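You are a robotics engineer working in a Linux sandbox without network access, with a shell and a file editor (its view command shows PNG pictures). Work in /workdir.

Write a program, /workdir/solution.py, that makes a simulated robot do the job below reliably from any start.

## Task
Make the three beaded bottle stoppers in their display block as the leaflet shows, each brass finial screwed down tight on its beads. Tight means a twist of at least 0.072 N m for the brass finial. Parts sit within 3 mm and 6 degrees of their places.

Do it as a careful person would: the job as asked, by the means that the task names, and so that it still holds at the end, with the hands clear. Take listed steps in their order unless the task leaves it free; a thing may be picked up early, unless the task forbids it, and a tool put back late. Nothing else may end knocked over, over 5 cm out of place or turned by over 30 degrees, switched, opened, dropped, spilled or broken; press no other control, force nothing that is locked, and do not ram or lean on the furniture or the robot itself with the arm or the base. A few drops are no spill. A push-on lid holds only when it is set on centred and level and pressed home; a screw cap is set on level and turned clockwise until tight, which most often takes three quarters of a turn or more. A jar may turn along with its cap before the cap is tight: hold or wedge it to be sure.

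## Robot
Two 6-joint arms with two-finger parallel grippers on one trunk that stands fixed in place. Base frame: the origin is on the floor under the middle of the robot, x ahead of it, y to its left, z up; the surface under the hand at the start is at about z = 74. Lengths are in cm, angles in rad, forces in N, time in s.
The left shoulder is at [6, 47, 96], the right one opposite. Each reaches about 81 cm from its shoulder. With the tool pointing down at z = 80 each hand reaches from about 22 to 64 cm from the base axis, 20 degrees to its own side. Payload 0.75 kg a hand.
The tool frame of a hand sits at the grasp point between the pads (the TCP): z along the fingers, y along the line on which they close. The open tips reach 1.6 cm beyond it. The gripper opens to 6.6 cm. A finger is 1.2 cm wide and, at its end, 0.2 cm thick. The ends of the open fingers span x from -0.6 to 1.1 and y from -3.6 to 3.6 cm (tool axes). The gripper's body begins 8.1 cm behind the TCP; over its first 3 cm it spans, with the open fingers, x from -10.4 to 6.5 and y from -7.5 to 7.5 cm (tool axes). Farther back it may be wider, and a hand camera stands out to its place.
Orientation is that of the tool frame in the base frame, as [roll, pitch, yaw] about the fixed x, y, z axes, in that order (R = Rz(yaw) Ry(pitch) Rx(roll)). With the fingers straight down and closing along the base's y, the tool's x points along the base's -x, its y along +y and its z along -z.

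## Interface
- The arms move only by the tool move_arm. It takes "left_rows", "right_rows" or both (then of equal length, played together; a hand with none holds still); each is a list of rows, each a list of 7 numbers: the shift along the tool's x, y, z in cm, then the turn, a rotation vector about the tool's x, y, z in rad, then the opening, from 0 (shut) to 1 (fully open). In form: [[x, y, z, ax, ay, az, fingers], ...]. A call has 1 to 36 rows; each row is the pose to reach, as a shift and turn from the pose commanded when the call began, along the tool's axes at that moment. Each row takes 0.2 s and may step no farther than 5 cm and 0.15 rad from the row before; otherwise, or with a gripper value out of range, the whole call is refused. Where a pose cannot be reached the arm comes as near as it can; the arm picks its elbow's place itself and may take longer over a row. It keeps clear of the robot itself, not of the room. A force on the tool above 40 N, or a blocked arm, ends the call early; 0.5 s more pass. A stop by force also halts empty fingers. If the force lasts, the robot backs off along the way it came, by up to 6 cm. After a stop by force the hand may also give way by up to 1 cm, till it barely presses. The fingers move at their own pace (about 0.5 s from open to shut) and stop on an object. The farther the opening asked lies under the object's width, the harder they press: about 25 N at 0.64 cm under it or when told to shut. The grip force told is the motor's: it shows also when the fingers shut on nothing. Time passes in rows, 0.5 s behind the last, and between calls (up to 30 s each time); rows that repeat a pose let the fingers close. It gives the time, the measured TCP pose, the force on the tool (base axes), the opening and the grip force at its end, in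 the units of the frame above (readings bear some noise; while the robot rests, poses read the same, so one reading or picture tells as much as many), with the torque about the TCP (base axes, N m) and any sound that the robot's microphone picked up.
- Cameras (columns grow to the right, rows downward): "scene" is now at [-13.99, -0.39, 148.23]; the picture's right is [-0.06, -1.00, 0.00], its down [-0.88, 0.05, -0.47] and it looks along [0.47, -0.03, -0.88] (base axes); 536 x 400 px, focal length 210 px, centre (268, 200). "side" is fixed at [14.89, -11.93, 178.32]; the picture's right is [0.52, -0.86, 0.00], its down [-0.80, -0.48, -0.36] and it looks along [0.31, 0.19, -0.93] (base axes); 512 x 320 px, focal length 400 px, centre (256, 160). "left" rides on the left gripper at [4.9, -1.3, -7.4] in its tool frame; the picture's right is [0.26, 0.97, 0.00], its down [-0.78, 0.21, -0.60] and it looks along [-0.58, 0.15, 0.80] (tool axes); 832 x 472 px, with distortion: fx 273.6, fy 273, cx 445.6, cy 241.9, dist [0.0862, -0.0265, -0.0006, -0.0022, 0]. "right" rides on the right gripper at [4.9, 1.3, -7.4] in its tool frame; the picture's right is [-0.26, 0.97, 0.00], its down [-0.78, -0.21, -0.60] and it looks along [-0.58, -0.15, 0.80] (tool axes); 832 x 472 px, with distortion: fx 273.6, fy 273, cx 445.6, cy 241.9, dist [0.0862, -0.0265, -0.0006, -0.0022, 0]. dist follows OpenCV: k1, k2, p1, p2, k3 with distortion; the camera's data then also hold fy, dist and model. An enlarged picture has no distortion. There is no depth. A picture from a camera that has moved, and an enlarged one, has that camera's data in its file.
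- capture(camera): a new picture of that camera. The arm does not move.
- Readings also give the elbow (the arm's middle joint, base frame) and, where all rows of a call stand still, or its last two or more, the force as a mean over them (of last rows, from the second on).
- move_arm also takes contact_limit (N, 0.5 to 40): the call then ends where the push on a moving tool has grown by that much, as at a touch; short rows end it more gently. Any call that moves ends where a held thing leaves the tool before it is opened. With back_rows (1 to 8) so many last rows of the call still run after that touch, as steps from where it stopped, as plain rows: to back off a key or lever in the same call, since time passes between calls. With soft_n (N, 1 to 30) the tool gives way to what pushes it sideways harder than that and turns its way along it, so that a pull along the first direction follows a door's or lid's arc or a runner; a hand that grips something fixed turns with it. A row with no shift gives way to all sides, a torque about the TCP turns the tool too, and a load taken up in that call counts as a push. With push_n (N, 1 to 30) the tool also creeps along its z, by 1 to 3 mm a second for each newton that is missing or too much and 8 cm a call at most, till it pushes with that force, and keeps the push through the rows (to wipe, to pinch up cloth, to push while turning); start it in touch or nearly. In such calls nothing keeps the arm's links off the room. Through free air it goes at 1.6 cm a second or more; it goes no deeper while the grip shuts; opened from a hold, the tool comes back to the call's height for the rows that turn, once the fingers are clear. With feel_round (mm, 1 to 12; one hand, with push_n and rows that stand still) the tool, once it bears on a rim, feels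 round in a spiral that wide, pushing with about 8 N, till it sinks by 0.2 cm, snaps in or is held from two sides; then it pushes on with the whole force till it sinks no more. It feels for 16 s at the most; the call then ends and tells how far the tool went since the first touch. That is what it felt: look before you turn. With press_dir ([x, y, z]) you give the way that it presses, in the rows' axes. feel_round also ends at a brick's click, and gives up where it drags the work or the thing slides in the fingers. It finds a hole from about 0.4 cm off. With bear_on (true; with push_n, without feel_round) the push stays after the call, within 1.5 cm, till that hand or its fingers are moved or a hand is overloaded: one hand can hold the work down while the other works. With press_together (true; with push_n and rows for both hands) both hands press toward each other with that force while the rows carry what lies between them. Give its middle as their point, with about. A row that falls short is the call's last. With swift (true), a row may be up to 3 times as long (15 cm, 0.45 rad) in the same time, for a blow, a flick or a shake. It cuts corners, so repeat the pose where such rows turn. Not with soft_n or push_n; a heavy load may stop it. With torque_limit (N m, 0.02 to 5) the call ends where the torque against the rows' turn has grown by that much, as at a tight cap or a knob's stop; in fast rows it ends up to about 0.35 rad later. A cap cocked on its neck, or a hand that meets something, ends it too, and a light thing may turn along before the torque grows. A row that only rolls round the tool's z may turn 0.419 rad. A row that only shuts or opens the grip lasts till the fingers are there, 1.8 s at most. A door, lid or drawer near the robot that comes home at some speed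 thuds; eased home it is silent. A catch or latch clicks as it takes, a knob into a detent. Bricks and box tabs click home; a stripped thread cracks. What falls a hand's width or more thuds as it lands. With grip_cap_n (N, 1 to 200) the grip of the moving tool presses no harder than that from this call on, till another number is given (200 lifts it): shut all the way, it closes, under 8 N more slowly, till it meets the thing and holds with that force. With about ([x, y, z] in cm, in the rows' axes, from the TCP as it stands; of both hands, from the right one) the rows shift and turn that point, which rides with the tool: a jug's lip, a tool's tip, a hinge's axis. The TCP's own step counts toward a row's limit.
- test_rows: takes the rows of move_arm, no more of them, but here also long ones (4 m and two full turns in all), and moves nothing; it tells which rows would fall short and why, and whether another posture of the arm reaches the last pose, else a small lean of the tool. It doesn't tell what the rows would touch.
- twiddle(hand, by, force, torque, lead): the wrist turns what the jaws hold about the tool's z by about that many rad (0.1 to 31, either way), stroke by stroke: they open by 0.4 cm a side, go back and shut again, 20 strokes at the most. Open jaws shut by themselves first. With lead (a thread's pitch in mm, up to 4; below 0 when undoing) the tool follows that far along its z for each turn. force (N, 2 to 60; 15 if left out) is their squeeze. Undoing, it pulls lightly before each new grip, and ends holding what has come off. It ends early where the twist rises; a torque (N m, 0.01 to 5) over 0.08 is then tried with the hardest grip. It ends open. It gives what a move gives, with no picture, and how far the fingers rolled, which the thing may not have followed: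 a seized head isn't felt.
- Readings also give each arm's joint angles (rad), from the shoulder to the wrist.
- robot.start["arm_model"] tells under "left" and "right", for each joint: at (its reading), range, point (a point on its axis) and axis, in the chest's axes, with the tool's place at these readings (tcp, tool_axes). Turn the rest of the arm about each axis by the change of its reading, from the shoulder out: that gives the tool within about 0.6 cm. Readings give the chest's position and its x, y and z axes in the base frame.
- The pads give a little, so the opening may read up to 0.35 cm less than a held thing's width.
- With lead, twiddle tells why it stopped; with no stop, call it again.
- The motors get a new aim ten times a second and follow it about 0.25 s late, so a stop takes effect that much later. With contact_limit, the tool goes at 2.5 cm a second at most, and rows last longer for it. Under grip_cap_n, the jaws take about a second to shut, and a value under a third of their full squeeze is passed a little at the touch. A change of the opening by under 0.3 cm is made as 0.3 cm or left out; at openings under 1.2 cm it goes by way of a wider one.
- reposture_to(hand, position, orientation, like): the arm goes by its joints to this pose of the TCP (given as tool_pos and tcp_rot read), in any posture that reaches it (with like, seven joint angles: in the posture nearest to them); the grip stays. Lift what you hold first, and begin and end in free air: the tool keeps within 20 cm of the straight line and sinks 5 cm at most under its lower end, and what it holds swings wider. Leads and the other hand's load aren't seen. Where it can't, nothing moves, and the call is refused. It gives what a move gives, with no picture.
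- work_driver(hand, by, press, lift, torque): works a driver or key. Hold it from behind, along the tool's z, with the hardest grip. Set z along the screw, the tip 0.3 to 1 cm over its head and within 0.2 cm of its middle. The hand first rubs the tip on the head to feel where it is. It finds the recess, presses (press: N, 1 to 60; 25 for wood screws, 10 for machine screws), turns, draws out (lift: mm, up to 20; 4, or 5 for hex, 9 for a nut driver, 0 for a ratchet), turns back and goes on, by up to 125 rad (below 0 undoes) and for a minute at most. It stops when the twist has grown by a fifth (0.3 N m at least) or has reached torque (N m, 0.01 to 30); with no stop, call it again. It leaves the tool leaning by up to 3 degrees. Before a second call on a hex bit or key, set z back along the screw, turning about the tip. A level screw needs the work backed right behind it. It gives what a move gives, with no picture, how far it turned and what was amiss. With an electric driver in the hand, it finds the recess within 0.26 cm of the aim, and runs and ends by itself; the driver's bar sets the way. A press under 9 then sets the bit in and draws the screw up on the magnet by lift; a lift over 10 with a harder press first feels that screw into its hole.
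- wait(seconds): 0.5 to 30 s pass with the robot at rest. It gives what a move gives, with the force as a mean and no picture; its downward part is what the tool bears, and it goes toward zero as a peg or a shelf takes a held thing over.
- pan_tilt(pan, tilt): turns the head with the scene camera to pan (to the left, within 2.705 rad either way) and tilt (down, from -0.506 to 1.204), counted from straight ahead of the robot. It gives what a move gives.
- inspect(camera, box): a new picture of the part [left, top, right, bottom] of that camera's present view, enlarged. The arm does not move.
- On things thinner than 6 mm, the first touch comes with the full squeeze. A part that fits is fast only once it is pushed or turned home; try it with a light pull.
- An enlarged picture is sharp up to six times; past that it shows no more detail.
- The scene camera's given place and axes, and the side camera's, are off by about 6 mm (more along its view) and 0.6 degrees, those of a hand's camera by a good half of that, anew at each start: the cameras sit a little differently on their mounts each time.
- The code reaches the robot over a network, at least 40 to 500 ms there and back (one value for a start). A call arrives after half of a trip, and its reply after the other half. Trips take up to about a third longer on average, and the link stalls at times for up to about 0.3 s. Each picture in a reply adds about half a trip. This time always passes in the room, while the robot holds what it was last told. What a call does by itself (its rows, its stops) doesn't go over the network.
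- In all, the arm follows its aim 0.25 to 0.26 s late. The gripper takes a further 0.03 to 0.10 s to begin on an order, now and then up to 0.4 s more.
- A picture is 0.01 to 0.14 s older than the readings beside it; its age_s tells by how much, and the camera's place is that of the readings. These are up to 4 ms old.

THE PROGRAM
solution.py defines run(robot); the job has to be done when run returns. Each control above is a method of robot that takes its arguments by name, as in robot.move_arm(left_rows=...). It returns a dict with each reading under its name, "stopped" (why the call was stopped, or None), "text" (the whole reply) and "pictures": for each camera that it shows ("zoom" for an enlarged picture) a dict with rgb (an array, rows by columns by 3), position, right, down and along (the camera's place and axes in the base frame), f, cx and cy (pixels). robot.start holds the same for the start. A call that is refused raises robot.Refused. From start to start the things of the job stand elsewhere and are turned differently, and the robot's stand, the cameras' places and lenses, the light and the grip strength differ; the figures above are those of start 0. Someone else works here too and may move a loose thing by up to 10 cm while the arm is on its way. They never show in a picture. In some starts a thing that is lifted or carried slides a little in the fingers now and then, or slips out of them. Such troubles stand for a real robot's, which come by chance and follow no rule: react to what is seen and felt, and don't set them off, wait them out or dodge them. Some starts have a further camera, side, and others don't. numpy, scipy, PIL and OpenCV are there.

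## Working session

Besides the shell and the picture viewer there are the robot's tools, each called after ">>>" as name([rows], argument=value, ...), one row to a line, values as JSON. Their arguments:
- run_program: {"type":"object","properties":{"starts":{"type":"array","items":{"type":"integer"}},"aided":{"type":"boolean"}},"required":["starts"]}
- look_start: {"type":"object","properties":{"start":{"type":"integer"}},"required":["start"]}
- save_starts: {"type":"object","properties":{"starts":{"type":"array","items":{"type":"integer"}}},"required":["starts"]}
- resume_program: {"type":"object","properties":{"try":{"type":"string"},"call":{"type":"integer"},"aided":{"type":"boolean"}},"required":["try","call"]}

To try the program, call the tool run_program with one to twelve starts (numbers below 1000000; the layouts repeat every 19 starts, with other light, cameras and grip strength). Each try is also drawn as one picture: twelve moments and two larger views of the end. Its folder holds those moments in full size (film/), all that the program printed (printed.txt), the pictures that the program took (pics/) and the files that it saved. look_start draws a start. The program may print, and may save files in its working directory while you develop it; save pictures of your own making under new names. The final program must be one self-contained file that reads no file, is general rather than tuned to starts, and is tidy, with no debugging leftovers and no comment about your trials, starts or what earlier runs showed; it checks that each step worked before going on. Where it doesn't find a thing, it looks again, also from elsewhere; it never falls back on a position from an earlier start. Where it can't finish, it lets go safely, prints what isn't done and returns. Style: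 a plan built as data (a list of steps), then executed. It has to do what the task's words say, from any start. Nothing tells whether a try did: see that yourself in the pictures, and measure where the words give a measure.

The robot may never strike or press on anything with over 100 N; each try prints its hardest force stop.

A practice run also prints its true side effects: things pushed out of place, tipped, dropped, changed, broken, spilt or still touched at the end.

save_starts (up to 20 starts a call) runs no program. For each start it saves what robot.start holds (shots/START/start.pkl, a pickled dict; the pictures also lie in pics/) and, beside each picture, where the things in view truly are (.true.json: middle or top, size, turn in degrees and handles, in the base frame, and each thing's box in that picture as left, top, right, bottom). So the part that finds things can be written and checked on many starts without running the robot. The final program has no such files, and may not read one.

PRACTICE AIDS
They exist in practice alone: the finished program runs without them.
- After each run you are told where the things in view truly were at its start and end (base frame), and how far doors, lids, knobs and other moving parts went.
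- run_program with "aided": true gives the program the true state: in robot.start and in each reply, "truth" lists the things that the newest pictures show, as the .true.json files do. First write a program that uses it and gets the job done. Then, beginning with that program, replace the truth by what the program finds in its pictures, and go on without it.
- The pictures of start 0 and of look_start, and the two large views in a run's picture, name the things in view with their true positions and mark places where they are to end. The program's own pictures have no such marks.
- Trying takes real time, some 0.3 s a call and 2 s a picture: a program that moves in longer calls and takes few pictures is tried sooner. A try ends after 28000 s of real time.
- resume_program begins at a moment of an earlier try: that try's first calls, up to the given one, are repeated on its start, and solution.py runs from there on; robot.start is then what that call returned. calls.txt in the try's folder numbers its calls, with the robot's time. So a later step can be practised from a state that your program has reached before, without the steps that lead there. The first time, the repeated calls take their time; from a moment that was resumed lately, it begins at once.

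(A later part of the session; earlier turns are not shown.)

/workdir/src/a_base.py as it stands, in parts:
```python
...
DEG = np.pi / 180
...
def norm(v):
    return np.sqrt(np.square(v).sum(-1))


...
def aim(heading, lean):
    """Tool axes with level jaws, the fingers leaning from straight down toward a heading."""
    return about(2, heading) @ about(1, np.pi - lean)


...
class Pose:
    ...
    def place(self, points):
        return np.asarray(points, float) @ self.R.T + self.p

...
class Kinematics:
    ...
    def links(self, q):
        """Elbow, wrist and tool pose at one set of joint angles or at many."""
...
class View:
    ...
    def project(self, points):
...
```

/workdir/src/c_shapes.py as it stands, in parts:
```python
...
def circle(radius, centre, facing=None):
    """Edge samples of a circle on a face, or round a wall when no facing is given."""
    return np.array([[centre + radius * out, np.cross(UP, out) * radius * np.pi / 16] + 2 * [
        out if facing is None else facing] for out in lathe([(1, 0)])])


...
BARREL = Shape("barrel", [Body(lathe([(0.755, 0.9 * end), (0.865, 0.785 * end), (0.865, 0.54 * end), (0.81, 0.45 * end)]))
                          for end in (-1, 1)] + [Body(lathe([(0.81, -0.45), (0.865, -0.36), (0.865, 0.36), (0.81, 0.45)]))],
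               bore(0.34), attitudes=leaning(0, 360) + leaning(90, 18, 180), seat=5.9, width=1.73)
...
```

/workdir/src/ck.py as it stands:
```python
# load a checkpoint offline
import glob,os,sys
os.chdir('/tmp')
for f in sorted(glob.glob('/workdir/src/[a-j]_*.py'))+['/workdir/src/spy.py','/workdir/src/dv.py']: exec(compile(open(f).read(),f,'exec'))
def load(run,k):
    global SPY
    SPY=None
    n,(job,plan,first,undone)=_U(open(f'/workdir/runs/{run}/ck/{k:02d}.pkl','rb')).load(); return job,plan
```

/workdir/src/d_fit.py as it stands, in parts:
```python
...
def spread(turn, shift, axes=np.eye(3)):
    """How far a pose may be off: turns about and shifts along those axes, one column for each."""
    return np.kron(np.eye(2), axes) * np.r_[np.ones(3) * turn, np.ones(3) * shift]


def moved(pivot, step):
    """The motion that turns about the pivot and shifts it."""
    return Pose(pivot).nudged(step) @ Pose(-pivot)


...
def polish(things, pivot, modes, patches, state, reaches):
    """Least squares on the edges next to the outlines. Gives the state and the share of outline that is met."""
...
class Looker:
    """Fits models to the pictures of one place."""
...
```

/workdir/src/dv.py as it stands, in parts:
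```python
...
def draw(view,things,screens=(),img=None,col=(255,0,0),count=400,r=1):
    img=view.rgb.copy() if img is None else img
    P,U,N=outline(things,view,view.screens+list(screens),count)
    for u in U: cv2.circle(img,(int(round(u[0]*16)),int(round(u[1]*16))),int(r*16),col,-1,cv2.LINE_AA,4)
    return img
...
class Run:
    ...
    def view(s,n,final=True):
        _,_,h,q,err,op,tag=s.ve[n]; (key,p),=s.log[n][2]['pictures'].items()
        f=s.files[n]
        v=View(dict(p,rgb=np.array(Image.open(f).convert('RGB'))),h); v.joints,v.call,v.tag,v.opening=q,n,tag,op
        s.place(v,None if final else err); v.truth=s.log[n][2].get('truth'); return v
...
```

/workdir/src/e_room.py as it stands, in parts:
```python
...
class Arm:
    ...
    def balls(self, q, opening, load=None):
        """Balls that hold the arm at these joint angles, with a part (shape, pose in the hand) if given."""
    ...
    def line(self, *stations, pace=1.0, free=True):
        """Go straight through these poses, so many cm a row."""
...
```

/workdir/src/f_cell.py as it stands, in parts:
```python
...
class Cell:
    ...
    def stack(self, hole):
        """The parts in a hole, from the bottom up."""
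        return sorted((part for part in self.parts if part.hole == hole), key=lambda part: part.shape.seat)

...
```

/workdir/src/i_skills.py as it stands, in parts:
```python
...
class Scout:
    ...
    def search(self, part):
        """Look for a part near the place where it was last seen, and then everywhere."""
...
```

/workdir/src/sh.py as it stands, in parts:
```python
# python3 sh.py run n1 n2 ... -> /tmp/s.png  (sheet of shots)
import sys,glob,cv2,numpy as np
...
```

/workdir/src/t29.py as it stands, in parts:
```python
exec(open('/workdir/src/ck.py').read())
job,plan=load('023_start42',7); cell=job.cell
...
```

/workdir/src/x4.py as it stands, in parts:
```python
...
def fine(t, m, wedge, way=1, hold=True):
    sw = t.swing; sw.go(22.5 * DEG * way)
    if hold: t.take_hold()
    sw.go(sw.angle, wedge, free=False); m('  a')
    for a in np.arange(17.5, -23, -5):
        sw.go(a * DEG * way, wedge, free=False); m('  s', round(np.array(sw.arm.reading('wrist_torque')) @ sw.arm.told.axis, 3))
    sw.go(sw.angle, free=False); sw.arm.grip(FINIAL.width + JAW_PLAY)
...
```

>>> run_program(starts=[57,58,66])

```text
start 57: the program ran to its end; ended at 85 s after 785 calls; force stops 0; side effects: none; picture: runs/037_start57/film.png
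truly, at the start (base frame, cm): stopper stem middle [52.1, -18.0, 76.5], turned -90.0 degrees; teal cube bead middle [32.1, 32.4, 76.1], turned 151.0 degrees; white round bead middle [39.4, 18.5, 76.1], turned -56.0 degrees; pink barrel bead middle [55.5, 20.2, 76.1], turned 124.0 degrees; stopper stem middle [52.1, -24.2, 76.5], turned -90.0 degrees; purple cube bead middle [40.5, 1.8, 76.1], turned -173.0 degrees; yellow round bead middle [57.6, 32.7, 76.1], turned 2.0 degrees; teal barrel bead middle [46.0, 31.0, 76.1], turned 95.0 degrees; stopper stem middle [52.1, -30.4, 76.5], turned -90.0 degrees; pink cube bead middle [27.6, 13.9, 74.9], turned -50.0 degrees; blue round bead middle [38.1, 13.8, 76.1], turned 145.0 degrees; white barrel bead middle [27.6, 35.5, 74.8], turned 45.0 degrees; brass finial middle [42.0, -17.7, 76.1], turned -150.0 degrees; brass finial middle [30.5, -6.0, 76.1], turned 142.0 degrees; brass finial middle [57.3, -13.5, 76.1], turned 31.0 degrees; beige project board middle [45.5, 1.0, 75.1], turned -90.0 degrees
truly, at the end (base frame, cm): stopper stem middle [52.1, -18.0, 76.5], turned -90.0 degrees; teal cube bead middle [32.1, 32.4, 76.1], turned 151.0 degrees; white round bead middle [39.4, 18.5, 76.1], turned -56.0 degrees; pink barrel bead middle [55.5, 20.2, 76.1], turned 124.0 degrees; stopper stem middle [52.1, -24.2, 76.5], turned -90.0 degrees; purple cube bead middle [40.5, 1.8, 76.1], turned -173.0 degrees; yellow round bead middle [57.6, 32.7, 76.1], turned 2.0 degrees; teal barrel bead middle [46.0, 31.0, 76.1], turned 95.0 degrees; stopper stem middle [52.1, -30.4, 76.5], turned -90.0 degrees; pink cube bead middle [27.6, 13.9, 74.9], turned -50.0 degrees; blue round bead middle [38.1, 13.8, 76.1], turned 145.0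 degrees; white barrel bead middle [27.6, 35.5, 74.8], turned 45.0 degrees; brass finial middle [42.0, -17.7, 76.1], turned -150.0 degrees; brass finial middle [30.5, -6.0, 76.1], turned 142.0 degrees; brass finial middle [57.3, -13.5, 76.1], turned 31.0 degrees; beige project board middle [45.5, 1.0, 75.1], turned -90.0 degrees

start 58: the program ran to its end; ended at 239 s after 793 calls; force stops 0; side effects: none; picture: runs/037_start58/film.png
truly, at the start (base frame, cm): stopper stem middle [52.1, -8.0, 76.5], turned -90.0 degrees; teal cube bead middle [55.6, 47.0, 76.1], turned 34.0 degrees; white round bead middle [43.2, 46.3, 76.1], turned -75.0 degrees; pink barrel bead middle [35.1, 13.1, 76.1], turned -33.0 degrees; stopper stem middle [52.1, -14.2, 76.5], turned -90.0 degrees; purple cube bead middle [51.5, 27.2, 76.1], turned -86.0 degrees; yellow round bead middle [59.0, 10.7, 76.1], turned -2.0 degrees; teal barrel bead middle [48.5, 46.5, 76.1], turned -120.0 degrees; stopper stem middle [52.1, -20.4, 76.5], turned -90.0 degrees; pink cube bead middle [60.4, 30.2, 76.1], turned 26.0 degrees; blue round bead middle [28.6, 53.3, 75.1], turned 125.0 degrees; white barrel bead middle [50.4, 33.8, 76.1], turned 13.0 degrees; brass finial middle [54.1, -25.9, 76.1], turned 45.0 degrees; brass finial middle [41.4, 6.2, 76.1], turned 14.0 degrees; brass finial middle [29.6, 12.0, 76.1], turned 93.0 degrees; beige project board middle [45.5, 11.0, 75.1], turned -90.0 degrees
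truly, at the end (base frame, cm): stopper stem middle [52.1, -8.0, 76.5], turned -90.0 degrees; teal cube bead middle [55.6, 47.0, 76.1], turned 34.0 degrees; white round bead middle [43.2, 46.3, 76.1], turned -75.0 degrees; pink barrel bead middle [35.1, 13.1, 76.1], turned -33.0 degrees; stopper stem middle [52.1, -14.2, 76.5], turned -90.0 degrees; purple cube bead middle [51.5, 27.2, 76.1], turned -86.0 degrees; yellow round bead middle [59.0, 10.7, 76.1], turned -2.0 degrees; teal barrel bead middle [48.5, 46.5, 76.1], turned -120.0 degrees; stopper stem middle [52.1, -20.4, 76.5], turned -90.0 degrees; pink cube bead middle [60.4, 30.2, 76.1], turned 26.0 degrees; blue round bead middle [28.6, 53.3, 75.1], turned 125.0 degrees; white barrel bead middle [50.4, 33.8, 76.1], turned 13.0 degrees; brass finial middle [54.1, -25.9, 76.1], turned 45.0 degrees; brass finial middle [41.4, 6.2, 76.1], turned 14.0 degrees; brass finial middle [29.6, 12.0, 76.1], turned 93.0 degrees; beige project board middle [45.5, 11.0, 75.1], turned -90.0 degrees

start 66: the program ran to its end; ended at 63 s after 791 calls; force stops 0; side effects: none; picture: runs/037_start66/film.png
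truly, at the start (base frame, cm): stopper stem middle [47.1, -23.0, 76.5], turned -90.0 degrees; teal cube bead middle [44.1, 38.1, 74.9], turned -175.0 degrees; white round bead middle [36.8, -13.3, 76.1], turned 47.0 degrees; pink barrel bead middle [54.7, 7.0, 76.1], turned 147.0 degrees; stopper stem middle [47.1, -29.2, 76.5], turned -90.0 degrees; purple cube bead middle [27.2, 12.5, 76.1], turned -105.0 degrees; yellow round bead middle [32.7, 3.4, 76.1], turned 81.0 degrees; teal barrel bead middle [27.2, 22.8, 76.1], turned -17.0 degrees; stopper stem middle [47.1, -35.4, 76.5], turned -90.0 degrees; pink cube bead middle [32.2, 11.4, 76.1], turned -145.0 degrees; blue round bead middle [26.6, 7.8, 76.1], turned 104.0 degrees; white barrel bead middle [31.1, 38.0, 74.8], turned 5.0 degrees; brass finial middle [31.4, -33.8, 76.1], turned -105.0 degrees; brass finial middle [50.8, -42.2, 76.1], turned -59.0 degrees; brass finial middle [42.3, -18.8, 76.1], turned 103.0 degrees; display block middle [47.0, -4.0, 77.3], turned -90.0 degrees
truly, at the end (base frame, cm): stopper stem middle [47.1, -23.0, 76.5], turned -90.0 degrees; teal cube bead middle [44.1, 38.1, 74.9], turned -175.0 degrees; white round bead middle [36.8, -13.3, 76.1], turned 47.0 degrees; pink barrel bead middle [54.7, 7.0, 76.1], turned 147.0 degrees; stopper stem middle [47.1, -29.2, 76.5], turned -90.0 degrees; purple cube bead middle [27.2, 12.5, 76.1], turned -105.0 degrees; yellow round bead middle [32.7, 3.4, 76.1], turned 81.0 degrees; teal barrel bead middle [27.2, 22.8, 76.1], turned -17.0 degrees; stopper stem middle [47.1, -35.4, 76.5], turned -90.0 degrees; pink cube bead middle [32.2, 11.4, 76.1], turned -145.0 degrees; blue round bead middle [26.6, 7.8, 76.1], turned 104.0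 degrees; white barrel bead middle [31.1, 38.0, 74.8], turned 5.0 degrees; brass finial middle [31.4, -33.8, 76.1], turned -105.0 degrees; brass finial middle [50.8, -42.2, 76.1], turned -59.0 degrees; brass finial middle [42.3, -18.8, 76.1], turned 103.0 degrees; display block middle [47.0, -4.0, 77.3], turned -90.0 degrees
```

```bash
cd /workdir/runs; cut -c1-700 037_start57/log.txt | head -8; python3 - <<'EOF'
import pickle,re,collections
c=collections.Counter(); ex={}
for s in (57,58,66):
    for h,p,t in pickle.load(open(f'/workdir/runs/037_start{s}/tests.pkl','rb')):
        k=re.sub(r'[-\d.]+','#',t)[:200]; k=re.sub(r'(#, )+','',k).replace('left','H').replace('right','H'); c[k]+=1; ex[k]=t
for k,n in c.most_common(12): print(n,ex[k][:400])
EOF
```

```text
   0    0.0 0 [38.75 54.68 75.  ] {'stopped': None, 'text': 'every row is in reach', 'every row is in reach': ''}
   0    0.0 1 [ 23.9  -28.38  98.89] {'stopped': None, 'text': 'every row is in reach', 'every row is in reach': ''}
   0    0.0 3 [ 20.48 -57.67  84.42] {'stopped': None, 'text': "right hand would fall short: row 30 (row 30: the arm would meet the robot's body; short by 0.7 cm and 0.017 rad; no clear posture reaches the last pose from here; it does with the tool turned by [-0.122, 0.489, 0.14] rad about the base axes)", 'right hand would fall short': "row 30 (row 30: the arm would meet the robot's body; short by 0.7 cm and 0.017 rad; no clear posture reaches the last pose from here; it does with the tool turned by [-0.122, 0.489, 0.14] rad about the base axes)"}
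   0    0.0 4 [27.33 -5.89 75.7 ] {'stopped': None, 'text': 'left hand would fall short: row 17, 18, 19, 20, 21, 22, 23, 24, 25, 26, 27, 28, 29, 30 (row 17: the arm would meet the other arm; short by 1.6 cm and 0.035 rad; another posture of the arm reaches the last pose)', 'left hand would fall short': 'row 17, 18, 19, 20, 21, 22, 23, 24, 25, 26, 27, 28, 29, 30 (row 17: the arm would meet the other arm; short by 1.6 cm and 0.035 rad; another posture of the arm reaches the last pose)'}
   0    0.0 5 [ 35.38 -52.63  75.54] {'stopped': None, 'text': 'every row is in reach', 'every row is in reach': ''}
   0    0.0 6 [16.08 33.8  98.43] {'stopped': None, 'text': "left hand would fall short: row 30 (row 30: the arm would meet the robot's body; short by 0.7 cm and 0.052 rad; no clear posture reaches the last pose from here; it does with the tool turned by [-0.052, 0.262, 0.0] rad about the base axes)", 'left hand would fall short': "row 30 (row 30: the arm would meet the robot's body; short by 0.7 cm and 0.052 rad; no clear posture reaches the last pose from here; it does with the tool turned by [-0.052, 0.262, 0.0] rad about the base axes)"}
   0    0.0 7 [ 28.41 -12.33 100.4 ] {'stopped': None, 'text': 'every row is in reach', 'every row is in reach': ''}
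   0    0.0 8 [41.31 -7.57 83.39] {'stopped': None, 'text': 'left hand would fall short: row 15, 16, 17, 18, 19, 20, 21, 22, 23, 24, 25, 26, 27, 28, 29, 30 (row 15: the arm would meet the other arm; short by 1.0 cm and 0.035 rad; another posture of the arm reaches the last pose)', 'left hand would fall short': 'row 15, 16, 17, 18, 19, 20, 21, 22, 23, 24, 25, 26, 27, 28, 29, 30 (row 15: the arm would meet the other arm; short by 1.0 cm and 0.035 rad; another posture of the arm reaches the last pose)'}
1779 every row is in reach
251 left hand would fall short: row 24, 25, 26, 27, 28, 29, 30 (row 24: the arm would meet the robot's body; short by 0.7 cm and 0.017 rad; no clear posture reaches the last pose from here)
103 left hand would fall short: row 30 (row 30: joint 6 at its end (1 is at the shoulder); short by 0.1 cm and 0.489 rad; another posture of the arm reaches the last pose)
31 right hand would fall short: row 30 (row 30: the arm would meet the robot's body; short by 1.2 cm and 0.035 rad; no clear posture reaches the last pose from here; it does with the tool turned by [-0.087, 0.244, -0.017] rad about the base axes)
31 right hand would fall short: row 27 (row 27: the arm would meet the other arm; short by 0.7 cm and 4.363 rad; another posture of the arm reaches the last pose)
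27 left hand would fall short: row 30 (row 30: the arm would meet the robot's body; short by 1.4 cm and 0.052 rad; no clear posture reaches the last pose from here; it does with the tool turned by [-0.192, 0.157, -0.087] rad about the base axes)
25 left hand would fall short: row 27, 28, 29, 30 (row 27: the arm would meet the robot's body; short by 0.5 cm and 0.017 rad; no clear posture reaches the last pose from here; it does with the tool turned by [-0.227, 0.454, -0.175] rad about the base axes)
19 left hand would fall short: row 29, 30 (row 29: the arm would meet the robot's body; short by 1.8 cm and 0.07 rad; no clear posture reaches the last pose from here; it does with the tool turned by [0.157, 0.419, 0.279] rad about the base axes)
18 right hand would fall short: row 29, 30 (row 29: the arm would meet the robot's body; short by 0.7 cm and 0.052 rad; no clear posture reaches the last pose from here; it does with the tool turned by [0.017, 0.262, -0.017] rad about the base axes)
14 right hand would fall short: row 28, 29, 30 (row 28: the arm would meet the robot's body; short by 0.8 cm and 0.035 rad; no clear posture reaches the last pose from here; it does with the tool turned by [-0.122, 0.471, -0.209] rad about the base axes)
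7 left hand would fall short: row 24, 25, 26, 27, 28, 29, 30 (row 24: joint 6 at its end (1 is at the shoulder); short by 0.4 cm and 1.082 rad; no clear posture reaches the last pose from here)
6 right hand would fall short: row 16, 17, 18, 19, 20, 21, 22, 23, 24, 25, 26, 27, 28, 29, 30 (row 16: the arm would meet the other arm; short by 0.3 cm and 0.017 rad; no clear posture reaches the last pose from here)
```

```bash
cd /workdir/src; cat > t34.py <<'EOF'
exec(open('/workdir/src/ck.py').read())
import re, matplotlib; matplotlib.use('Agg'); import matplotlib.pyplot as plt
job,plan=load('036_start66',0); K={a.hand:a.kinematics for a in job.cell.arms}
bad,good,other=[],[],[]
for s in (57,58,66):
    for h,p,t in pickle.load(open(f'/workdir/runs/037_start{s}/tests.pkl','rb')):
        m=re.search(r'\(row (\d+): ([^;]*)',t); first=int(m[1])-1 if m else 30
        sg=1 if h=='left' else -1; mir=np.array([sg,1,1,sg,1,sg])
        good+=list(p[:max(first-1,0)]*mir)
        if m and 'body' in m[2]: bad.append(p[first]*mir)
        elif m and 'other' not in m[2]: other.append((m[2],p[first]*mir))
good,bad=np.array(good),np.array(bad); print(len(good),len(bad)); pickle.dump((good,bad),open('/tmp/gb.pkl','wb'))
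import collections; print(collections.Counter(o[0] for o in other))
for o in other[:12]: print(o[0][:30],o[1])
Kl=K['left']; print(Kl.limits.T)
eg,wg,tg=Kl.links(good); eb,wb,tb=Kl.links(bad)
f,a=plt.subplots(2,3,figsize=(18,11)); a=a.ravel()
for ax,(x,y,X,Y,n) in zip(a,[(wg[:,0],wg[:,1],wb[:,0],wb[:,1],'wrist xy'),(good[:,2],good[:,4],bad[:,2],bad[:,4],'elbow vs bend'),(good[:,1],good[:,2],bad[:,1],bad[:,2],'q1 q2'),(good[:,5],good[:,4],bad[:,5],bad[:,4],'twist bend'),(good[:,3],good[:,4],bad[:,3],bad[:,4],'roll bend'),(norm(wg[:,:2]-[6,47]),wg[:,2],norm(wb[:,:2]-[6,47]),wb[:,2],'r z')]):
    ax.plot(x,y,'.',ms=1,c='0.6'); ax.plot(X,Y,'r.',ms=4); ax.set_title(n); ax.grid()
plt.tight_layout(); plt.savefig('/tmp/s.png',dpi=80)
EOF
python3 t34.py
```

```text
Traceback (most recent call last):
  File "/workdir/src/t34.py", line 2, in <module>
    import re, matplotlib; matplotlib.use('Agg'); import matplotlib.pyplot as plt
    ^^^^^^^^^^^^^^^^^^^^^
ModuleNotFoundError: No module named 'matplotlib'
```

View /tmp/s.png

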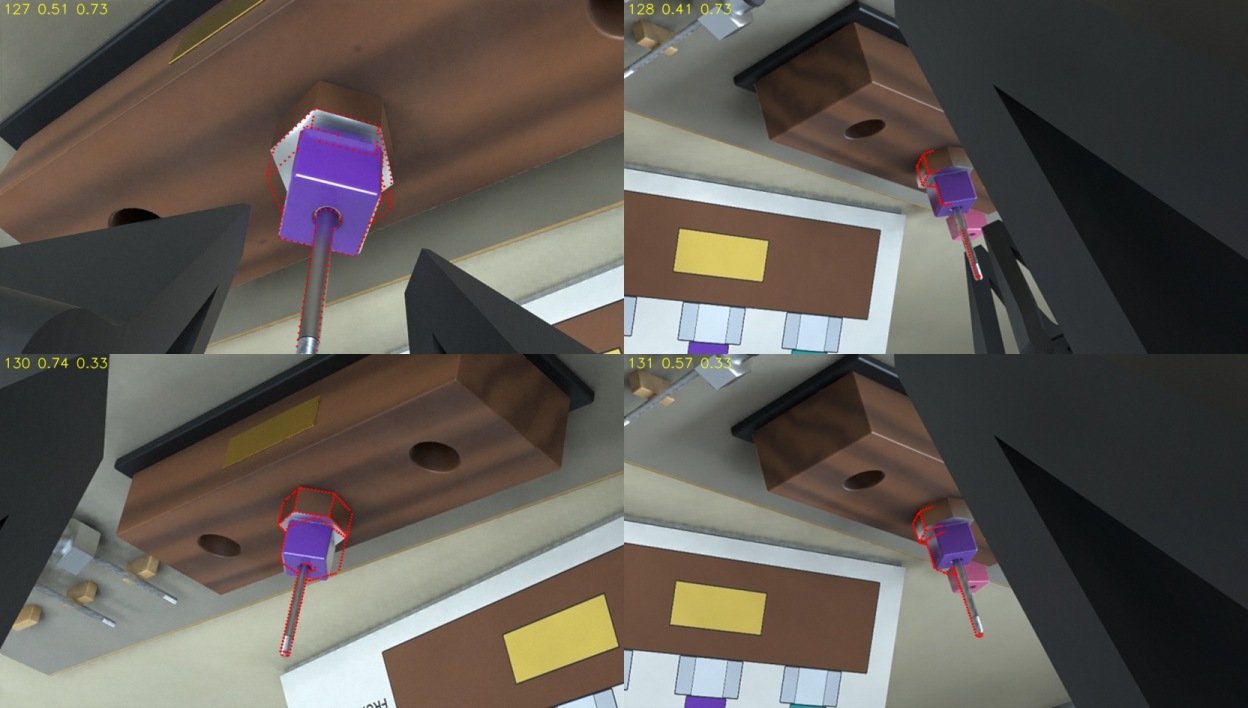

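```bash
cd /workdir/src; cat > plot.py <<'EOF'
def scatter(panels, cols=3, path='/tmp/s.png', W=460):
    ims=[]
    for name,sets in panels:
        im=np.full((W,W,3),255,np.uint8); A=np.concatenate([np.c_[x,y] for x,y,c in sets]); lo,hi=A.min(0),A.max(0)
        f=lambda x,y:(30+(x-lo[0])/(hi[0]-lo[0])*(W-40),W-20-(y-lo[1])/(hi[1]-lo[1])*(W-45))
        for t in np.linspace(0,1,6):
            v=lo+t*(hi-lo); u,w=map(int,f(*v)); cv2.line(im,(u,0),(u,W),(230,230,230)); cv2.line(im,(0,w),(W,w),(230,230,230))
            cv2.putText(im,'%.3g'%v[0],(u-16,W-4),0,.38,(0,0,0)); cv2.putText(im,'%.3g'%v[1],(0,w),0,.38,(0,0,0))
        for k,(x,y,c) in enumerate(sets):
            for u,w in zip(*f(np.asarray(x),np.asarray(y))): cv2.circle(im,(int(u),int(w)),2 if k or len(x)<3000 else 0,c,-1)
        cv2.putText(im,name,(60,14),0,.5,(200,0,0)); ims.append(im)
    while len(ims)%cols: ims.append(ims[0]*0)
    cv2.imwrite(path,np.vstack([np.hstack(ims[i:i+cols]) for i in range(0,len(ims),cols)]))
EOF
python3 - <<'EOF'
s=open('/workdir/src/t34.py').read()
s=s.replace("import re, matplotlib; matplotlib.use('Agg'); import matplotlib.pyplot as plt","import re; exec(open('/workdir/src/plot.py').read())")
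s=s.replace("f,a=plt.subplots(2,3,figsize=(18,11)); a=a.ravel()\nfor ax,(x,y,X,Y,n) in zip(a,","scatter([(n,[(x,y,(150,150,150)),(X,Y,(0,0,255))]) for x,y,X,Y,n in ")
s=s[:s.index("]):\n    ax.plot")]+"]])\n"
open('/workdir/src/t34.py','w').write(s)
EOF
python3 t34.py
```

```text
65661 395
Counter({'joint 6 at its end (1 is at the shoulder)': 115, "the arm can't take that pose from this posture": 3, 'joint 2 at its end (1 is at the shoulder)': 2, 'the arm is stretched': 2})
joint 6 at its end (1 is at th [-0.77  0.86  0.91 -0.13  1.75  2.45]
joint 6 at its end (1 is at th [-1.27  0.1   1.85  0.27  1.01  1.85]
joint 6 at its end (1 is at th [-1.4   0.36  1.33  0.42  1.32  1.75]
joint 6 at its end (1 is at th [-1.37 -0.07  1.77  0.37  1.12  1.7 ]
joint 6 at its end (1 is at th [ 0.66  0.23  2.43  0.05  0.52 -2.6 ]
joint 6 at its end (1 is at th [-1.    0.67  1.23 -0.04  1.4   2.28]
joint 6 at its end (1 is at th [-1.15  0.01  1.89  0.05  1.2   2.  ]
joint 6 at its end (1 is at th [-0.8  -0.34  2.01  0.07  1.35  2.35]
joint 6 at its end (1 is at th [-1.11  0.02  2.47  0.89  0.47  1.29]
joint 6 at its end (1 is at th [-1.18  0.08  1.58 -0.    1.48  1.97]
joint 6 at its end (1 is at th [-0.99  0.12  1.65 -0.13  1.9   2.26]
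joint 2 at its end (1 is at th [-1.02  0.91  0.92  0.1   0.88  2.15]
[[-3.05 -1.82  0.03 -3.05 -1.83 -3.05]
 [ 3.05  1.22  3.11  3.05  2.2   3.05]]
```

View /tmp/s.png

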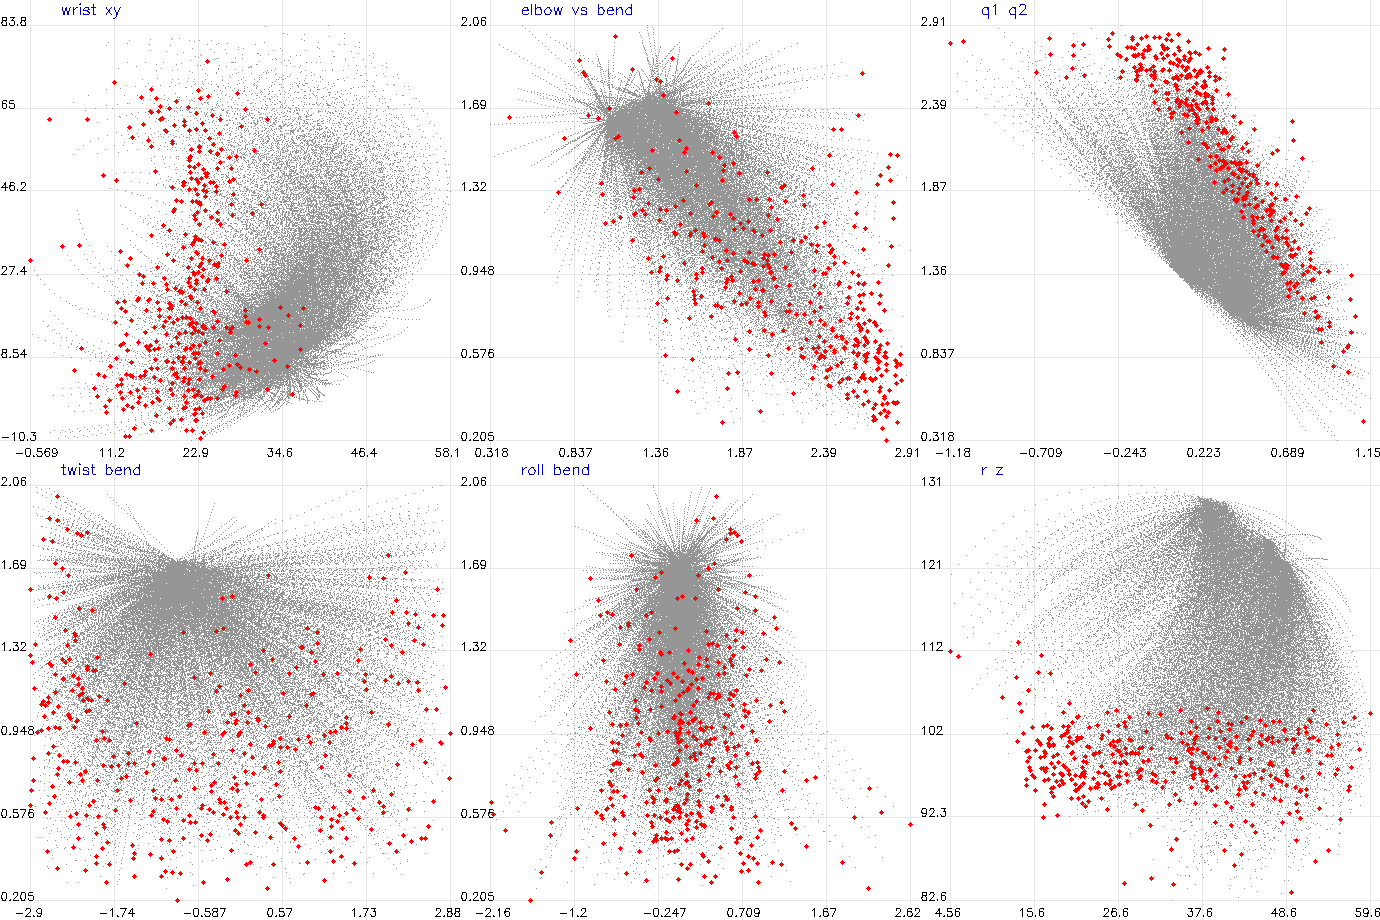

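```bash
cd /workdir/src; cat > t35.py <<'EOF'
exec(open('/workdir/src/ck.py').read()); exec(open('/workdir/src/plot.py').read())
job,plan=load('036_start66',0); arm=job.cell.arms[0]; K=arm.kinematics
good,bad=pickle.load(open('/tmp/gb.pkl','rb'))
e,w,t=K.links(good); good=good[(w[:,2]<110)&(np.minimum(w[:,0],t.p[:,0])<36)]; print(len(good))
G=np.array([arm.balls(q,3.3)[:-9] for q in good],np.float32); B=np.array([arm.balls(q,3.3)[:-9] for q in bad],np.float32)
# free-space map: which cells do good balls occupy
P=G.reshape(-1,4)
for name,(i,j,sel) in dict(xz=(0,2,abs(P[:,1]-10)<20),xz2=(0,2,abs(P[:,1]-47)<8),xz3=(0,2,P[:,1]>60)).items():
    Q=P[sel]; print(name,[(z,round(float((Q[:,0]-Q[:,3])[abs(Q[:,2]-z)<1].min(initial=99)),1)) for z in range(74,104,2)])
def d(S,x,z,y):
    o=np.stack([S[...,0]-x,abs(S[...,1])-y,S[...,2]-z],-1); return (norm(np.maximum(o,0))+np.minimum(o.max(-1),0)-S[...,3]).min(1)
best=[]
for x in np.arange(12,24,1.):
  for z in np.arange(80,96,1.):
    g,b=d(G[::3],x,z,70),d(B,x,z,70); best.append((np.std(b)+0*np.mean(g<np.median(b)),x,z,np.median(b),np.percentile(b,[2,98,100]),np.mean(g<np.percentile(b,98))))
for b in sorted(best,key=lambda b:b[-1])[:6]: print(b)
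_,x,z,*_=sorted(best,key=lambda b:b[-1])[0]
b=d(B,x,z,70); g=d(G,x,z,70); _,w,t=K.links(bad); _,wg,tg=K.links(good); s=g<6
scatter([('gap vs y',[(tg.p[s,1],g[s],(150,150,150)),(t.p[:,1],b,(0,0,255))]),('gap vs z',[(tg.p[s,2],g[s],(150,150,150)),(t.p[:,2],b,(0,0,255))]),('gap vs twist',[(good[s,5],g[s],(150,150,150)),(bad[:,5],b,(0,0,255))])])
EOF
python3 t35.py
```

```text
13863
xz [(74, 21.4), (76, 19.5), (78, 19.2), (80, 17.5), (82, 17.0), (84, 14.3), (86, 9.8), (88, 8.5), (90, 8.1), (92, 3.1), (94, 4.0), (96, 1.5), (98, -1.4), (100, -4.5), (102, -3.6)]
xz2 [(74, 21.1), (76, 20.4), (78, 20.1), (80, 19.6), (82, 19.4), (84, 18.4), (86, 16.9), (88, 16.6), (90, 16.2), (92, 13.3), (94, 14.1), (96, 11.0), (98, 10.1), (100, 10.1), (102, 11.9)]
xz3 [(74, 16.6), (76, 14.5), (78, 12.5), (80, 5.8), (82, 6.9), (84, 8.2), (86, 10.2), (88, 7.3), (90, 8.5), (92, 4.8), (94, 6.3), (96, 6.2), (98, 6.9), (100, 4.4), (102, 1.2)]
(2.0691079887926587, 12.0, 86.0, 3.4991501177864803, array([-1.46,  6.66, 12.36]), 0.07768881194546635)
(1.9978117179958106, 12.0, 84.0, 4.469077333504947, array([-0.52,  7.6 , 14.29]), 0.07790521532135901)
(1.977366450787057, 13.0, 85.0, 3.202625993976702, array([-1.8 ,  6.43, 13.1 ]), 0.0815840727115343)
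(1.9663037096193468, 13.0, 84.0, 3.613716244697571, array([-1.08,  6.86, 14.08]), 0.08201687946331963)
(1.9696290312083533, 12.0, 83.0, 4.842244875465127, array([ 0.18,  8.18, 15.26]), 0.08223328283921229)
(1.935413295691371, 14.0, 85.0, 2.344528913497925, array([-2.08,  5.61, 12.9 ]), 0.08288249296689028)
```

View /tmp/s.png

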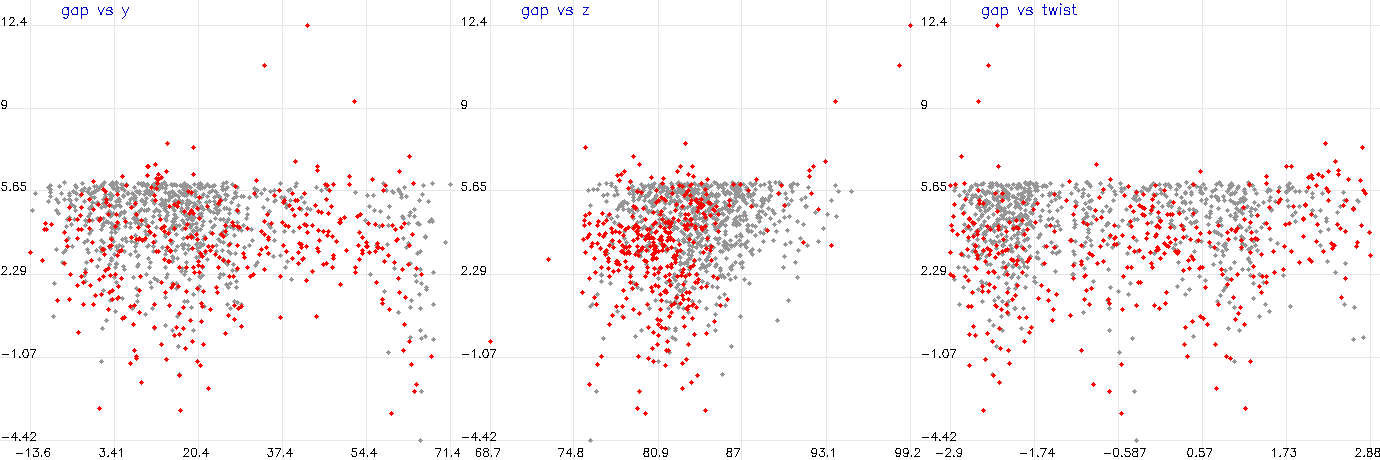

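```bash
cd /workdir/src; cat > t35.py <<'EOF'
exec(open('/workdir/src/ck.py').read()); exec(open('/workdir/src/plot.py').read())
from scipy.optimize import minimize
job,plan=load('036_start66',0); arm=job.cell.arms[0]; K=arm.kinematics
good,bad=pickle.load(open('/tmp/gb.pkl','rb'))
e,w,t=K.links(good); good=good[(w[:,2]<112)&(np.minimum(w[:,0],t.p[:,0])<36)]
G=np.array([arm.balls(q,3.3)[:-9] for q in good],np.float32); B=np.array([arm.balls(q,3.3)[:-9] for q in bad],np.float32)
def box(S,x,z,y0,y1):
    o=np.stack([S[...,0]-x,np.maximum(S[...,1]-y1,y0-S[...,1]),S[...,2]-z],-1); return (norm(np.maximum(o,0))+np.minimum(o.max(-1),0)-S[...,3]).min(1)
keep=box(G,18,100,-70,70)<6; G=G[keep][::2]; good=good[keep][::2]; print(len(G))
def d(S,p): return np.minimum(box(S,p[0],p[1],-70,p[2]),box(S,p[3],p[4],p[5],p[6]))
def cost(p):
    b,g=d(B,p),d(G,p); return np.mean(np.sqrt(1+b**2))+np.sum(np.sqrt(1+np.minimum(g,0)**2)-1)/len(b)
res=[minimize(cost,p0,method='Powell',options=dict(maxfev=500,xtol=.1)) for p0 in ([20,80,60,15,92,37,57],[18,84,62,12,98,40,54])]
for r in res: print(r.fun,r.x)
p=min(res,key=lambda r:r.fun).x; b=d(B,p); g=d(G,p); print(np.percentile(b,[0,2,10,50,90,98,100]),np.percentile(g,[0,.1,1]))
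_,w,t=K.links(bad); _,wg,tg=K.links(good); s=g<4
scatter([('gap vs y',[(tg.p[s,1],g[s],(150,150,150)),(t.p[:,1],b,(0,0,255))]),('gap vs z',[(tg.p[s,2],g[s],(150,150,150)),(t.p[:,2],b,(0,0,255))]),('gap vs twist',[(good[s,5],g[s],(150,150,150)),(bad[:,5],b,(0,0,255))])])
for i in np.argsort(-b)[:10]: print(round(b[i],1),bad[i],t.p[i],w[i])
EOF
python3 t35.py
```

```text
4398
1.2986241220638848 [18.51 82.56 60.78 13.86 93.55 37.96 54.64]
1.295705540141517 [18.49 82.67 60.73 10.25 97.9  36.59 56.71]
[-4.01 -2.31 -1.21  0.01  0.85  1.87  3.93] [-1.07 -0.53  0.86]
3.9 [-0.72  0.17  2.44  0.44  1.59 -2.9 ] [19.39 46.66 89.87] [25.73 29.84 98.57]
3.5 [ 0.41 -0.23  2.58 -0.26  1.22 -0.41] [19.28 47.53 87.72] [ 24.62  55.02 105.45]
3.5 [ 0.54  0.19  2.41 -0.37  1.48  2.8 ] [19.95 46.93 87.46] [29.   60.89 98.52]
2.9 [ 1.    0.78  2.08 -0.34  0.93 -1.88] [22.82 63.3  68.65] [24.21 75.48 84.42]
2.4 [ 0.07 -0.49  2.72 -0.02  0.91  1.23] [20.87 47.77 86.92] [ 20.86  48.02 106.89]
2.2 [-0.15  0.11  2.43  0.32  1.35 -2.83] [20.09 51.15 86.39] [ 31.78  43.11 100.44]
2.1 [-1.1   0.34  2.07  0.08  0.68  2.08] [23.74 14.63 80.02] [22.29 15.15 99.93]
2.1 [ 0.29 -0.08  2.78 -1.57  0.33 -0.94] [31.26 47.81 82.07] [21.74 51.68 99.2 ]
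1.8 [ 0.07 -0.14  2.57 -0.21  1.16 -0.29] [19.12 44.12 86.06] [ 27.24  48.43 103.79]
1.7 [-1.15 -0.04  2.59  0.78  0.4   1.4 ] [22.1  24.36 82.98] [ 14.76  27.34 101.31]
```

View /tmp/s.png

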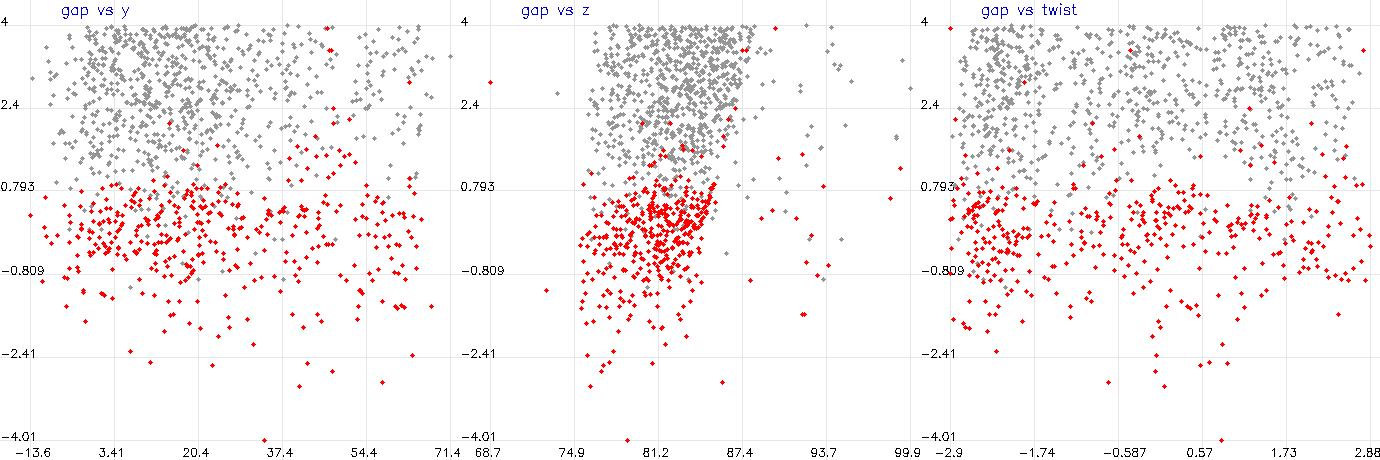

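```bash
cd /workdir/src; python3 - <<'EOF'
import cv2,numpy as np
d='/workdir/runs/036_start66/shots/'
a=cv2.imread(d+'0246.jpg')[150:370,320:540]; b=cv2.imread(d+'0249.jpg'); c=cv2.imread(d+'0252.jpg')[140:290,375:525]
b=b[130:350,320:540]
cv2.imwrite('/tmp/s.png',np.hstack([cv2.resize(np.clip(i*1.6,0,255).astype(np.uint8),(520,520),interpolation=cv2.INTER_CUBIC) for i in (a,b,c)]))
EOF
```

```text
(no output)
```

View /tmp/s.png

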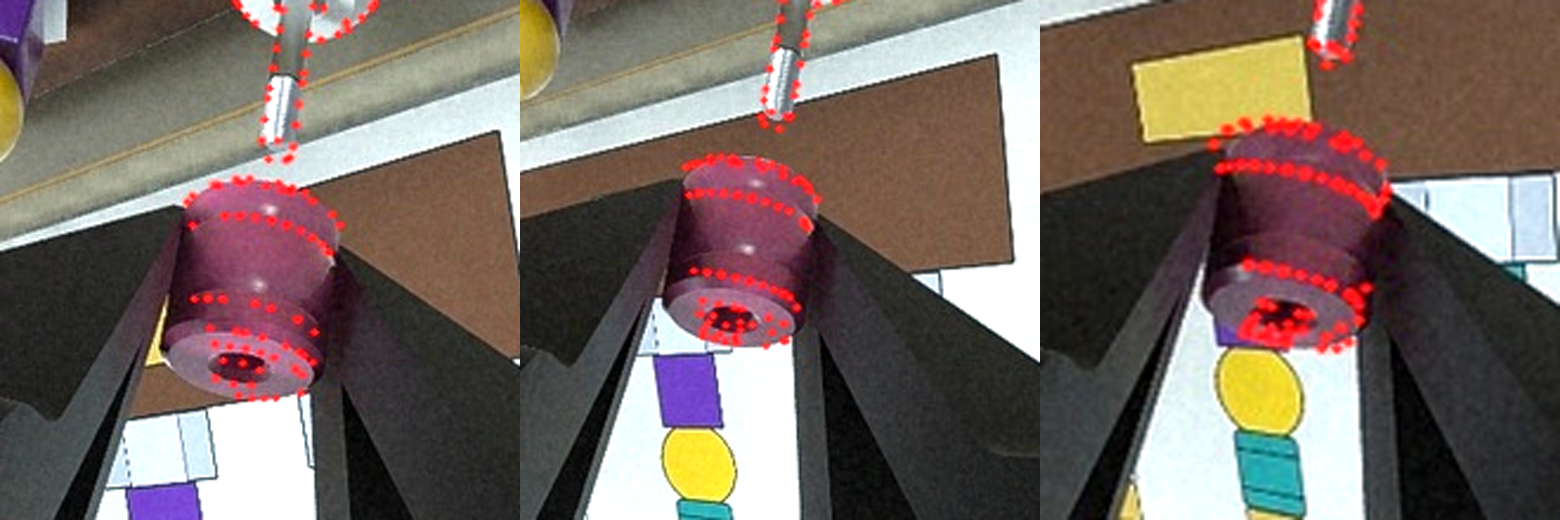

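```bash
cd /workdir/src; cat > t36.py <<'EOF'
exec(open('/workdir/src/ck.py').read())
job,plan=load('036_start66',10); cell=job.cell; R=Run('036_start66'); v=R.view(246)
tool=v.tool; axes=tool.R@aim(0,30*DEG).T; held=Pose(tool.place([.22,0,.95]),axes); print(held.p,held.axis)
print([t for t in R.log[244][2]['truth'] if 'pink barrel' in t['name']], [t for t in v.truth if 'pink barrel' in t['name']])
modes=spread([0.03, 0.08, 0.03], [0.25, 0.15, 0.25], tool.R)
L=Looker([v],held.p,BARREL.radius+.8,[]); T=[(BARREL,held)]; ims=[]
def pol(s):
    s,_=polish(T,held.p,modes,L.coarse,s,(1.5,1.)); return polish(T,held.p,modes,L.fine,s,(2.,1.4,1.,1.))
s0,c=search(T,held.p,modes,L.coarse); print('search',s0,c)
rng=np.random.default_rng(0); out=[pol(s) for s in [np.zeros(6),s0]+list(rng.normal(size=(30,6)))]
print(out[0],out[1]); out2=sorted(out,key=lambda o:-o[1])
for o in out2[:6]: print(o)
u=v.project(held.p).astype(int)
for s,sc in [(np.zeros(6),0),out[0],out[1],out2[0]]:
    im=draw(v,[(BARREL,moved(held.p,modes@s)@held)],r=.5,count=200)[u[1]-70:u[1]+70,u[0]-70:u[0]+70]; ims.append(cv2.resize(np.clip(im*1.6,0,255).astype(np.uint8),(420,420),interpolation=cv2.INTER_CUBIC))
cv2.imwrite('/tmp/s.png',np.hstack(ims)[...,::-1]); print(L.fine[0].faint,L.coarse[0].faint,L.fine[0].zoom)
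EOF
python3 t36.py
```

```text
[46.55  3.1  88.7 ] [-0.  0.  1.]
[{'name': 'pink barrel bead', 'centre': [54.8, 7.1, 79.1], 'size': [1.8, 1.8, 1.8], 'yaw': 146.0, 'tilt': 0, 'foot_top_z': [78.2, 80.0]}] [{'name': 'pink barrel bead', 'centre': [46.8, 3.1, 88.9], 'size': [1.8, 1.8, 1.8], 'yaw': 176.0, 'tilt': 0, 'foot_top_z': [88.0, 89.8]}]
search [ 0.28  1.46 -0.21  0.53 -1.18 -0.78] 0.43236579895019533
(array([-0.12,  0.17,  0.05,  0.06,  0.21, -0.32]), 0.5689819827318756) (array([-0.1 ,  0.11,  0.01,  0.13,  0.06, -0.44]), 0.44649316488641944)
(array([-0.17,  0.16,  0.07,  0.05,  0.23, -0.3 ]), 0.5755974250305711)
(array([-0.16,  0.13,  0.07,  0.06,  0.21, -0.34]), 0.5725110915556761)
(array([-0.15,  0.15,  0.07,  0.05,  0.21, -0.31]), 0.5694961845456875)
(array([-0.12,  0.17,  0.05,  0.06,  0.21, -0.32]), 0.5689819827318756)
(array([-0.16,  0.12,  0.07,  0.07,  0.2 , -0.35]), 0.5674132996194516)
(array([-0.14,  0.13,  0.06,  0.07,  0.2 , -0.35]), 0.561293062477083)
0.1880637 0.26859224 0.6341586355130708
```

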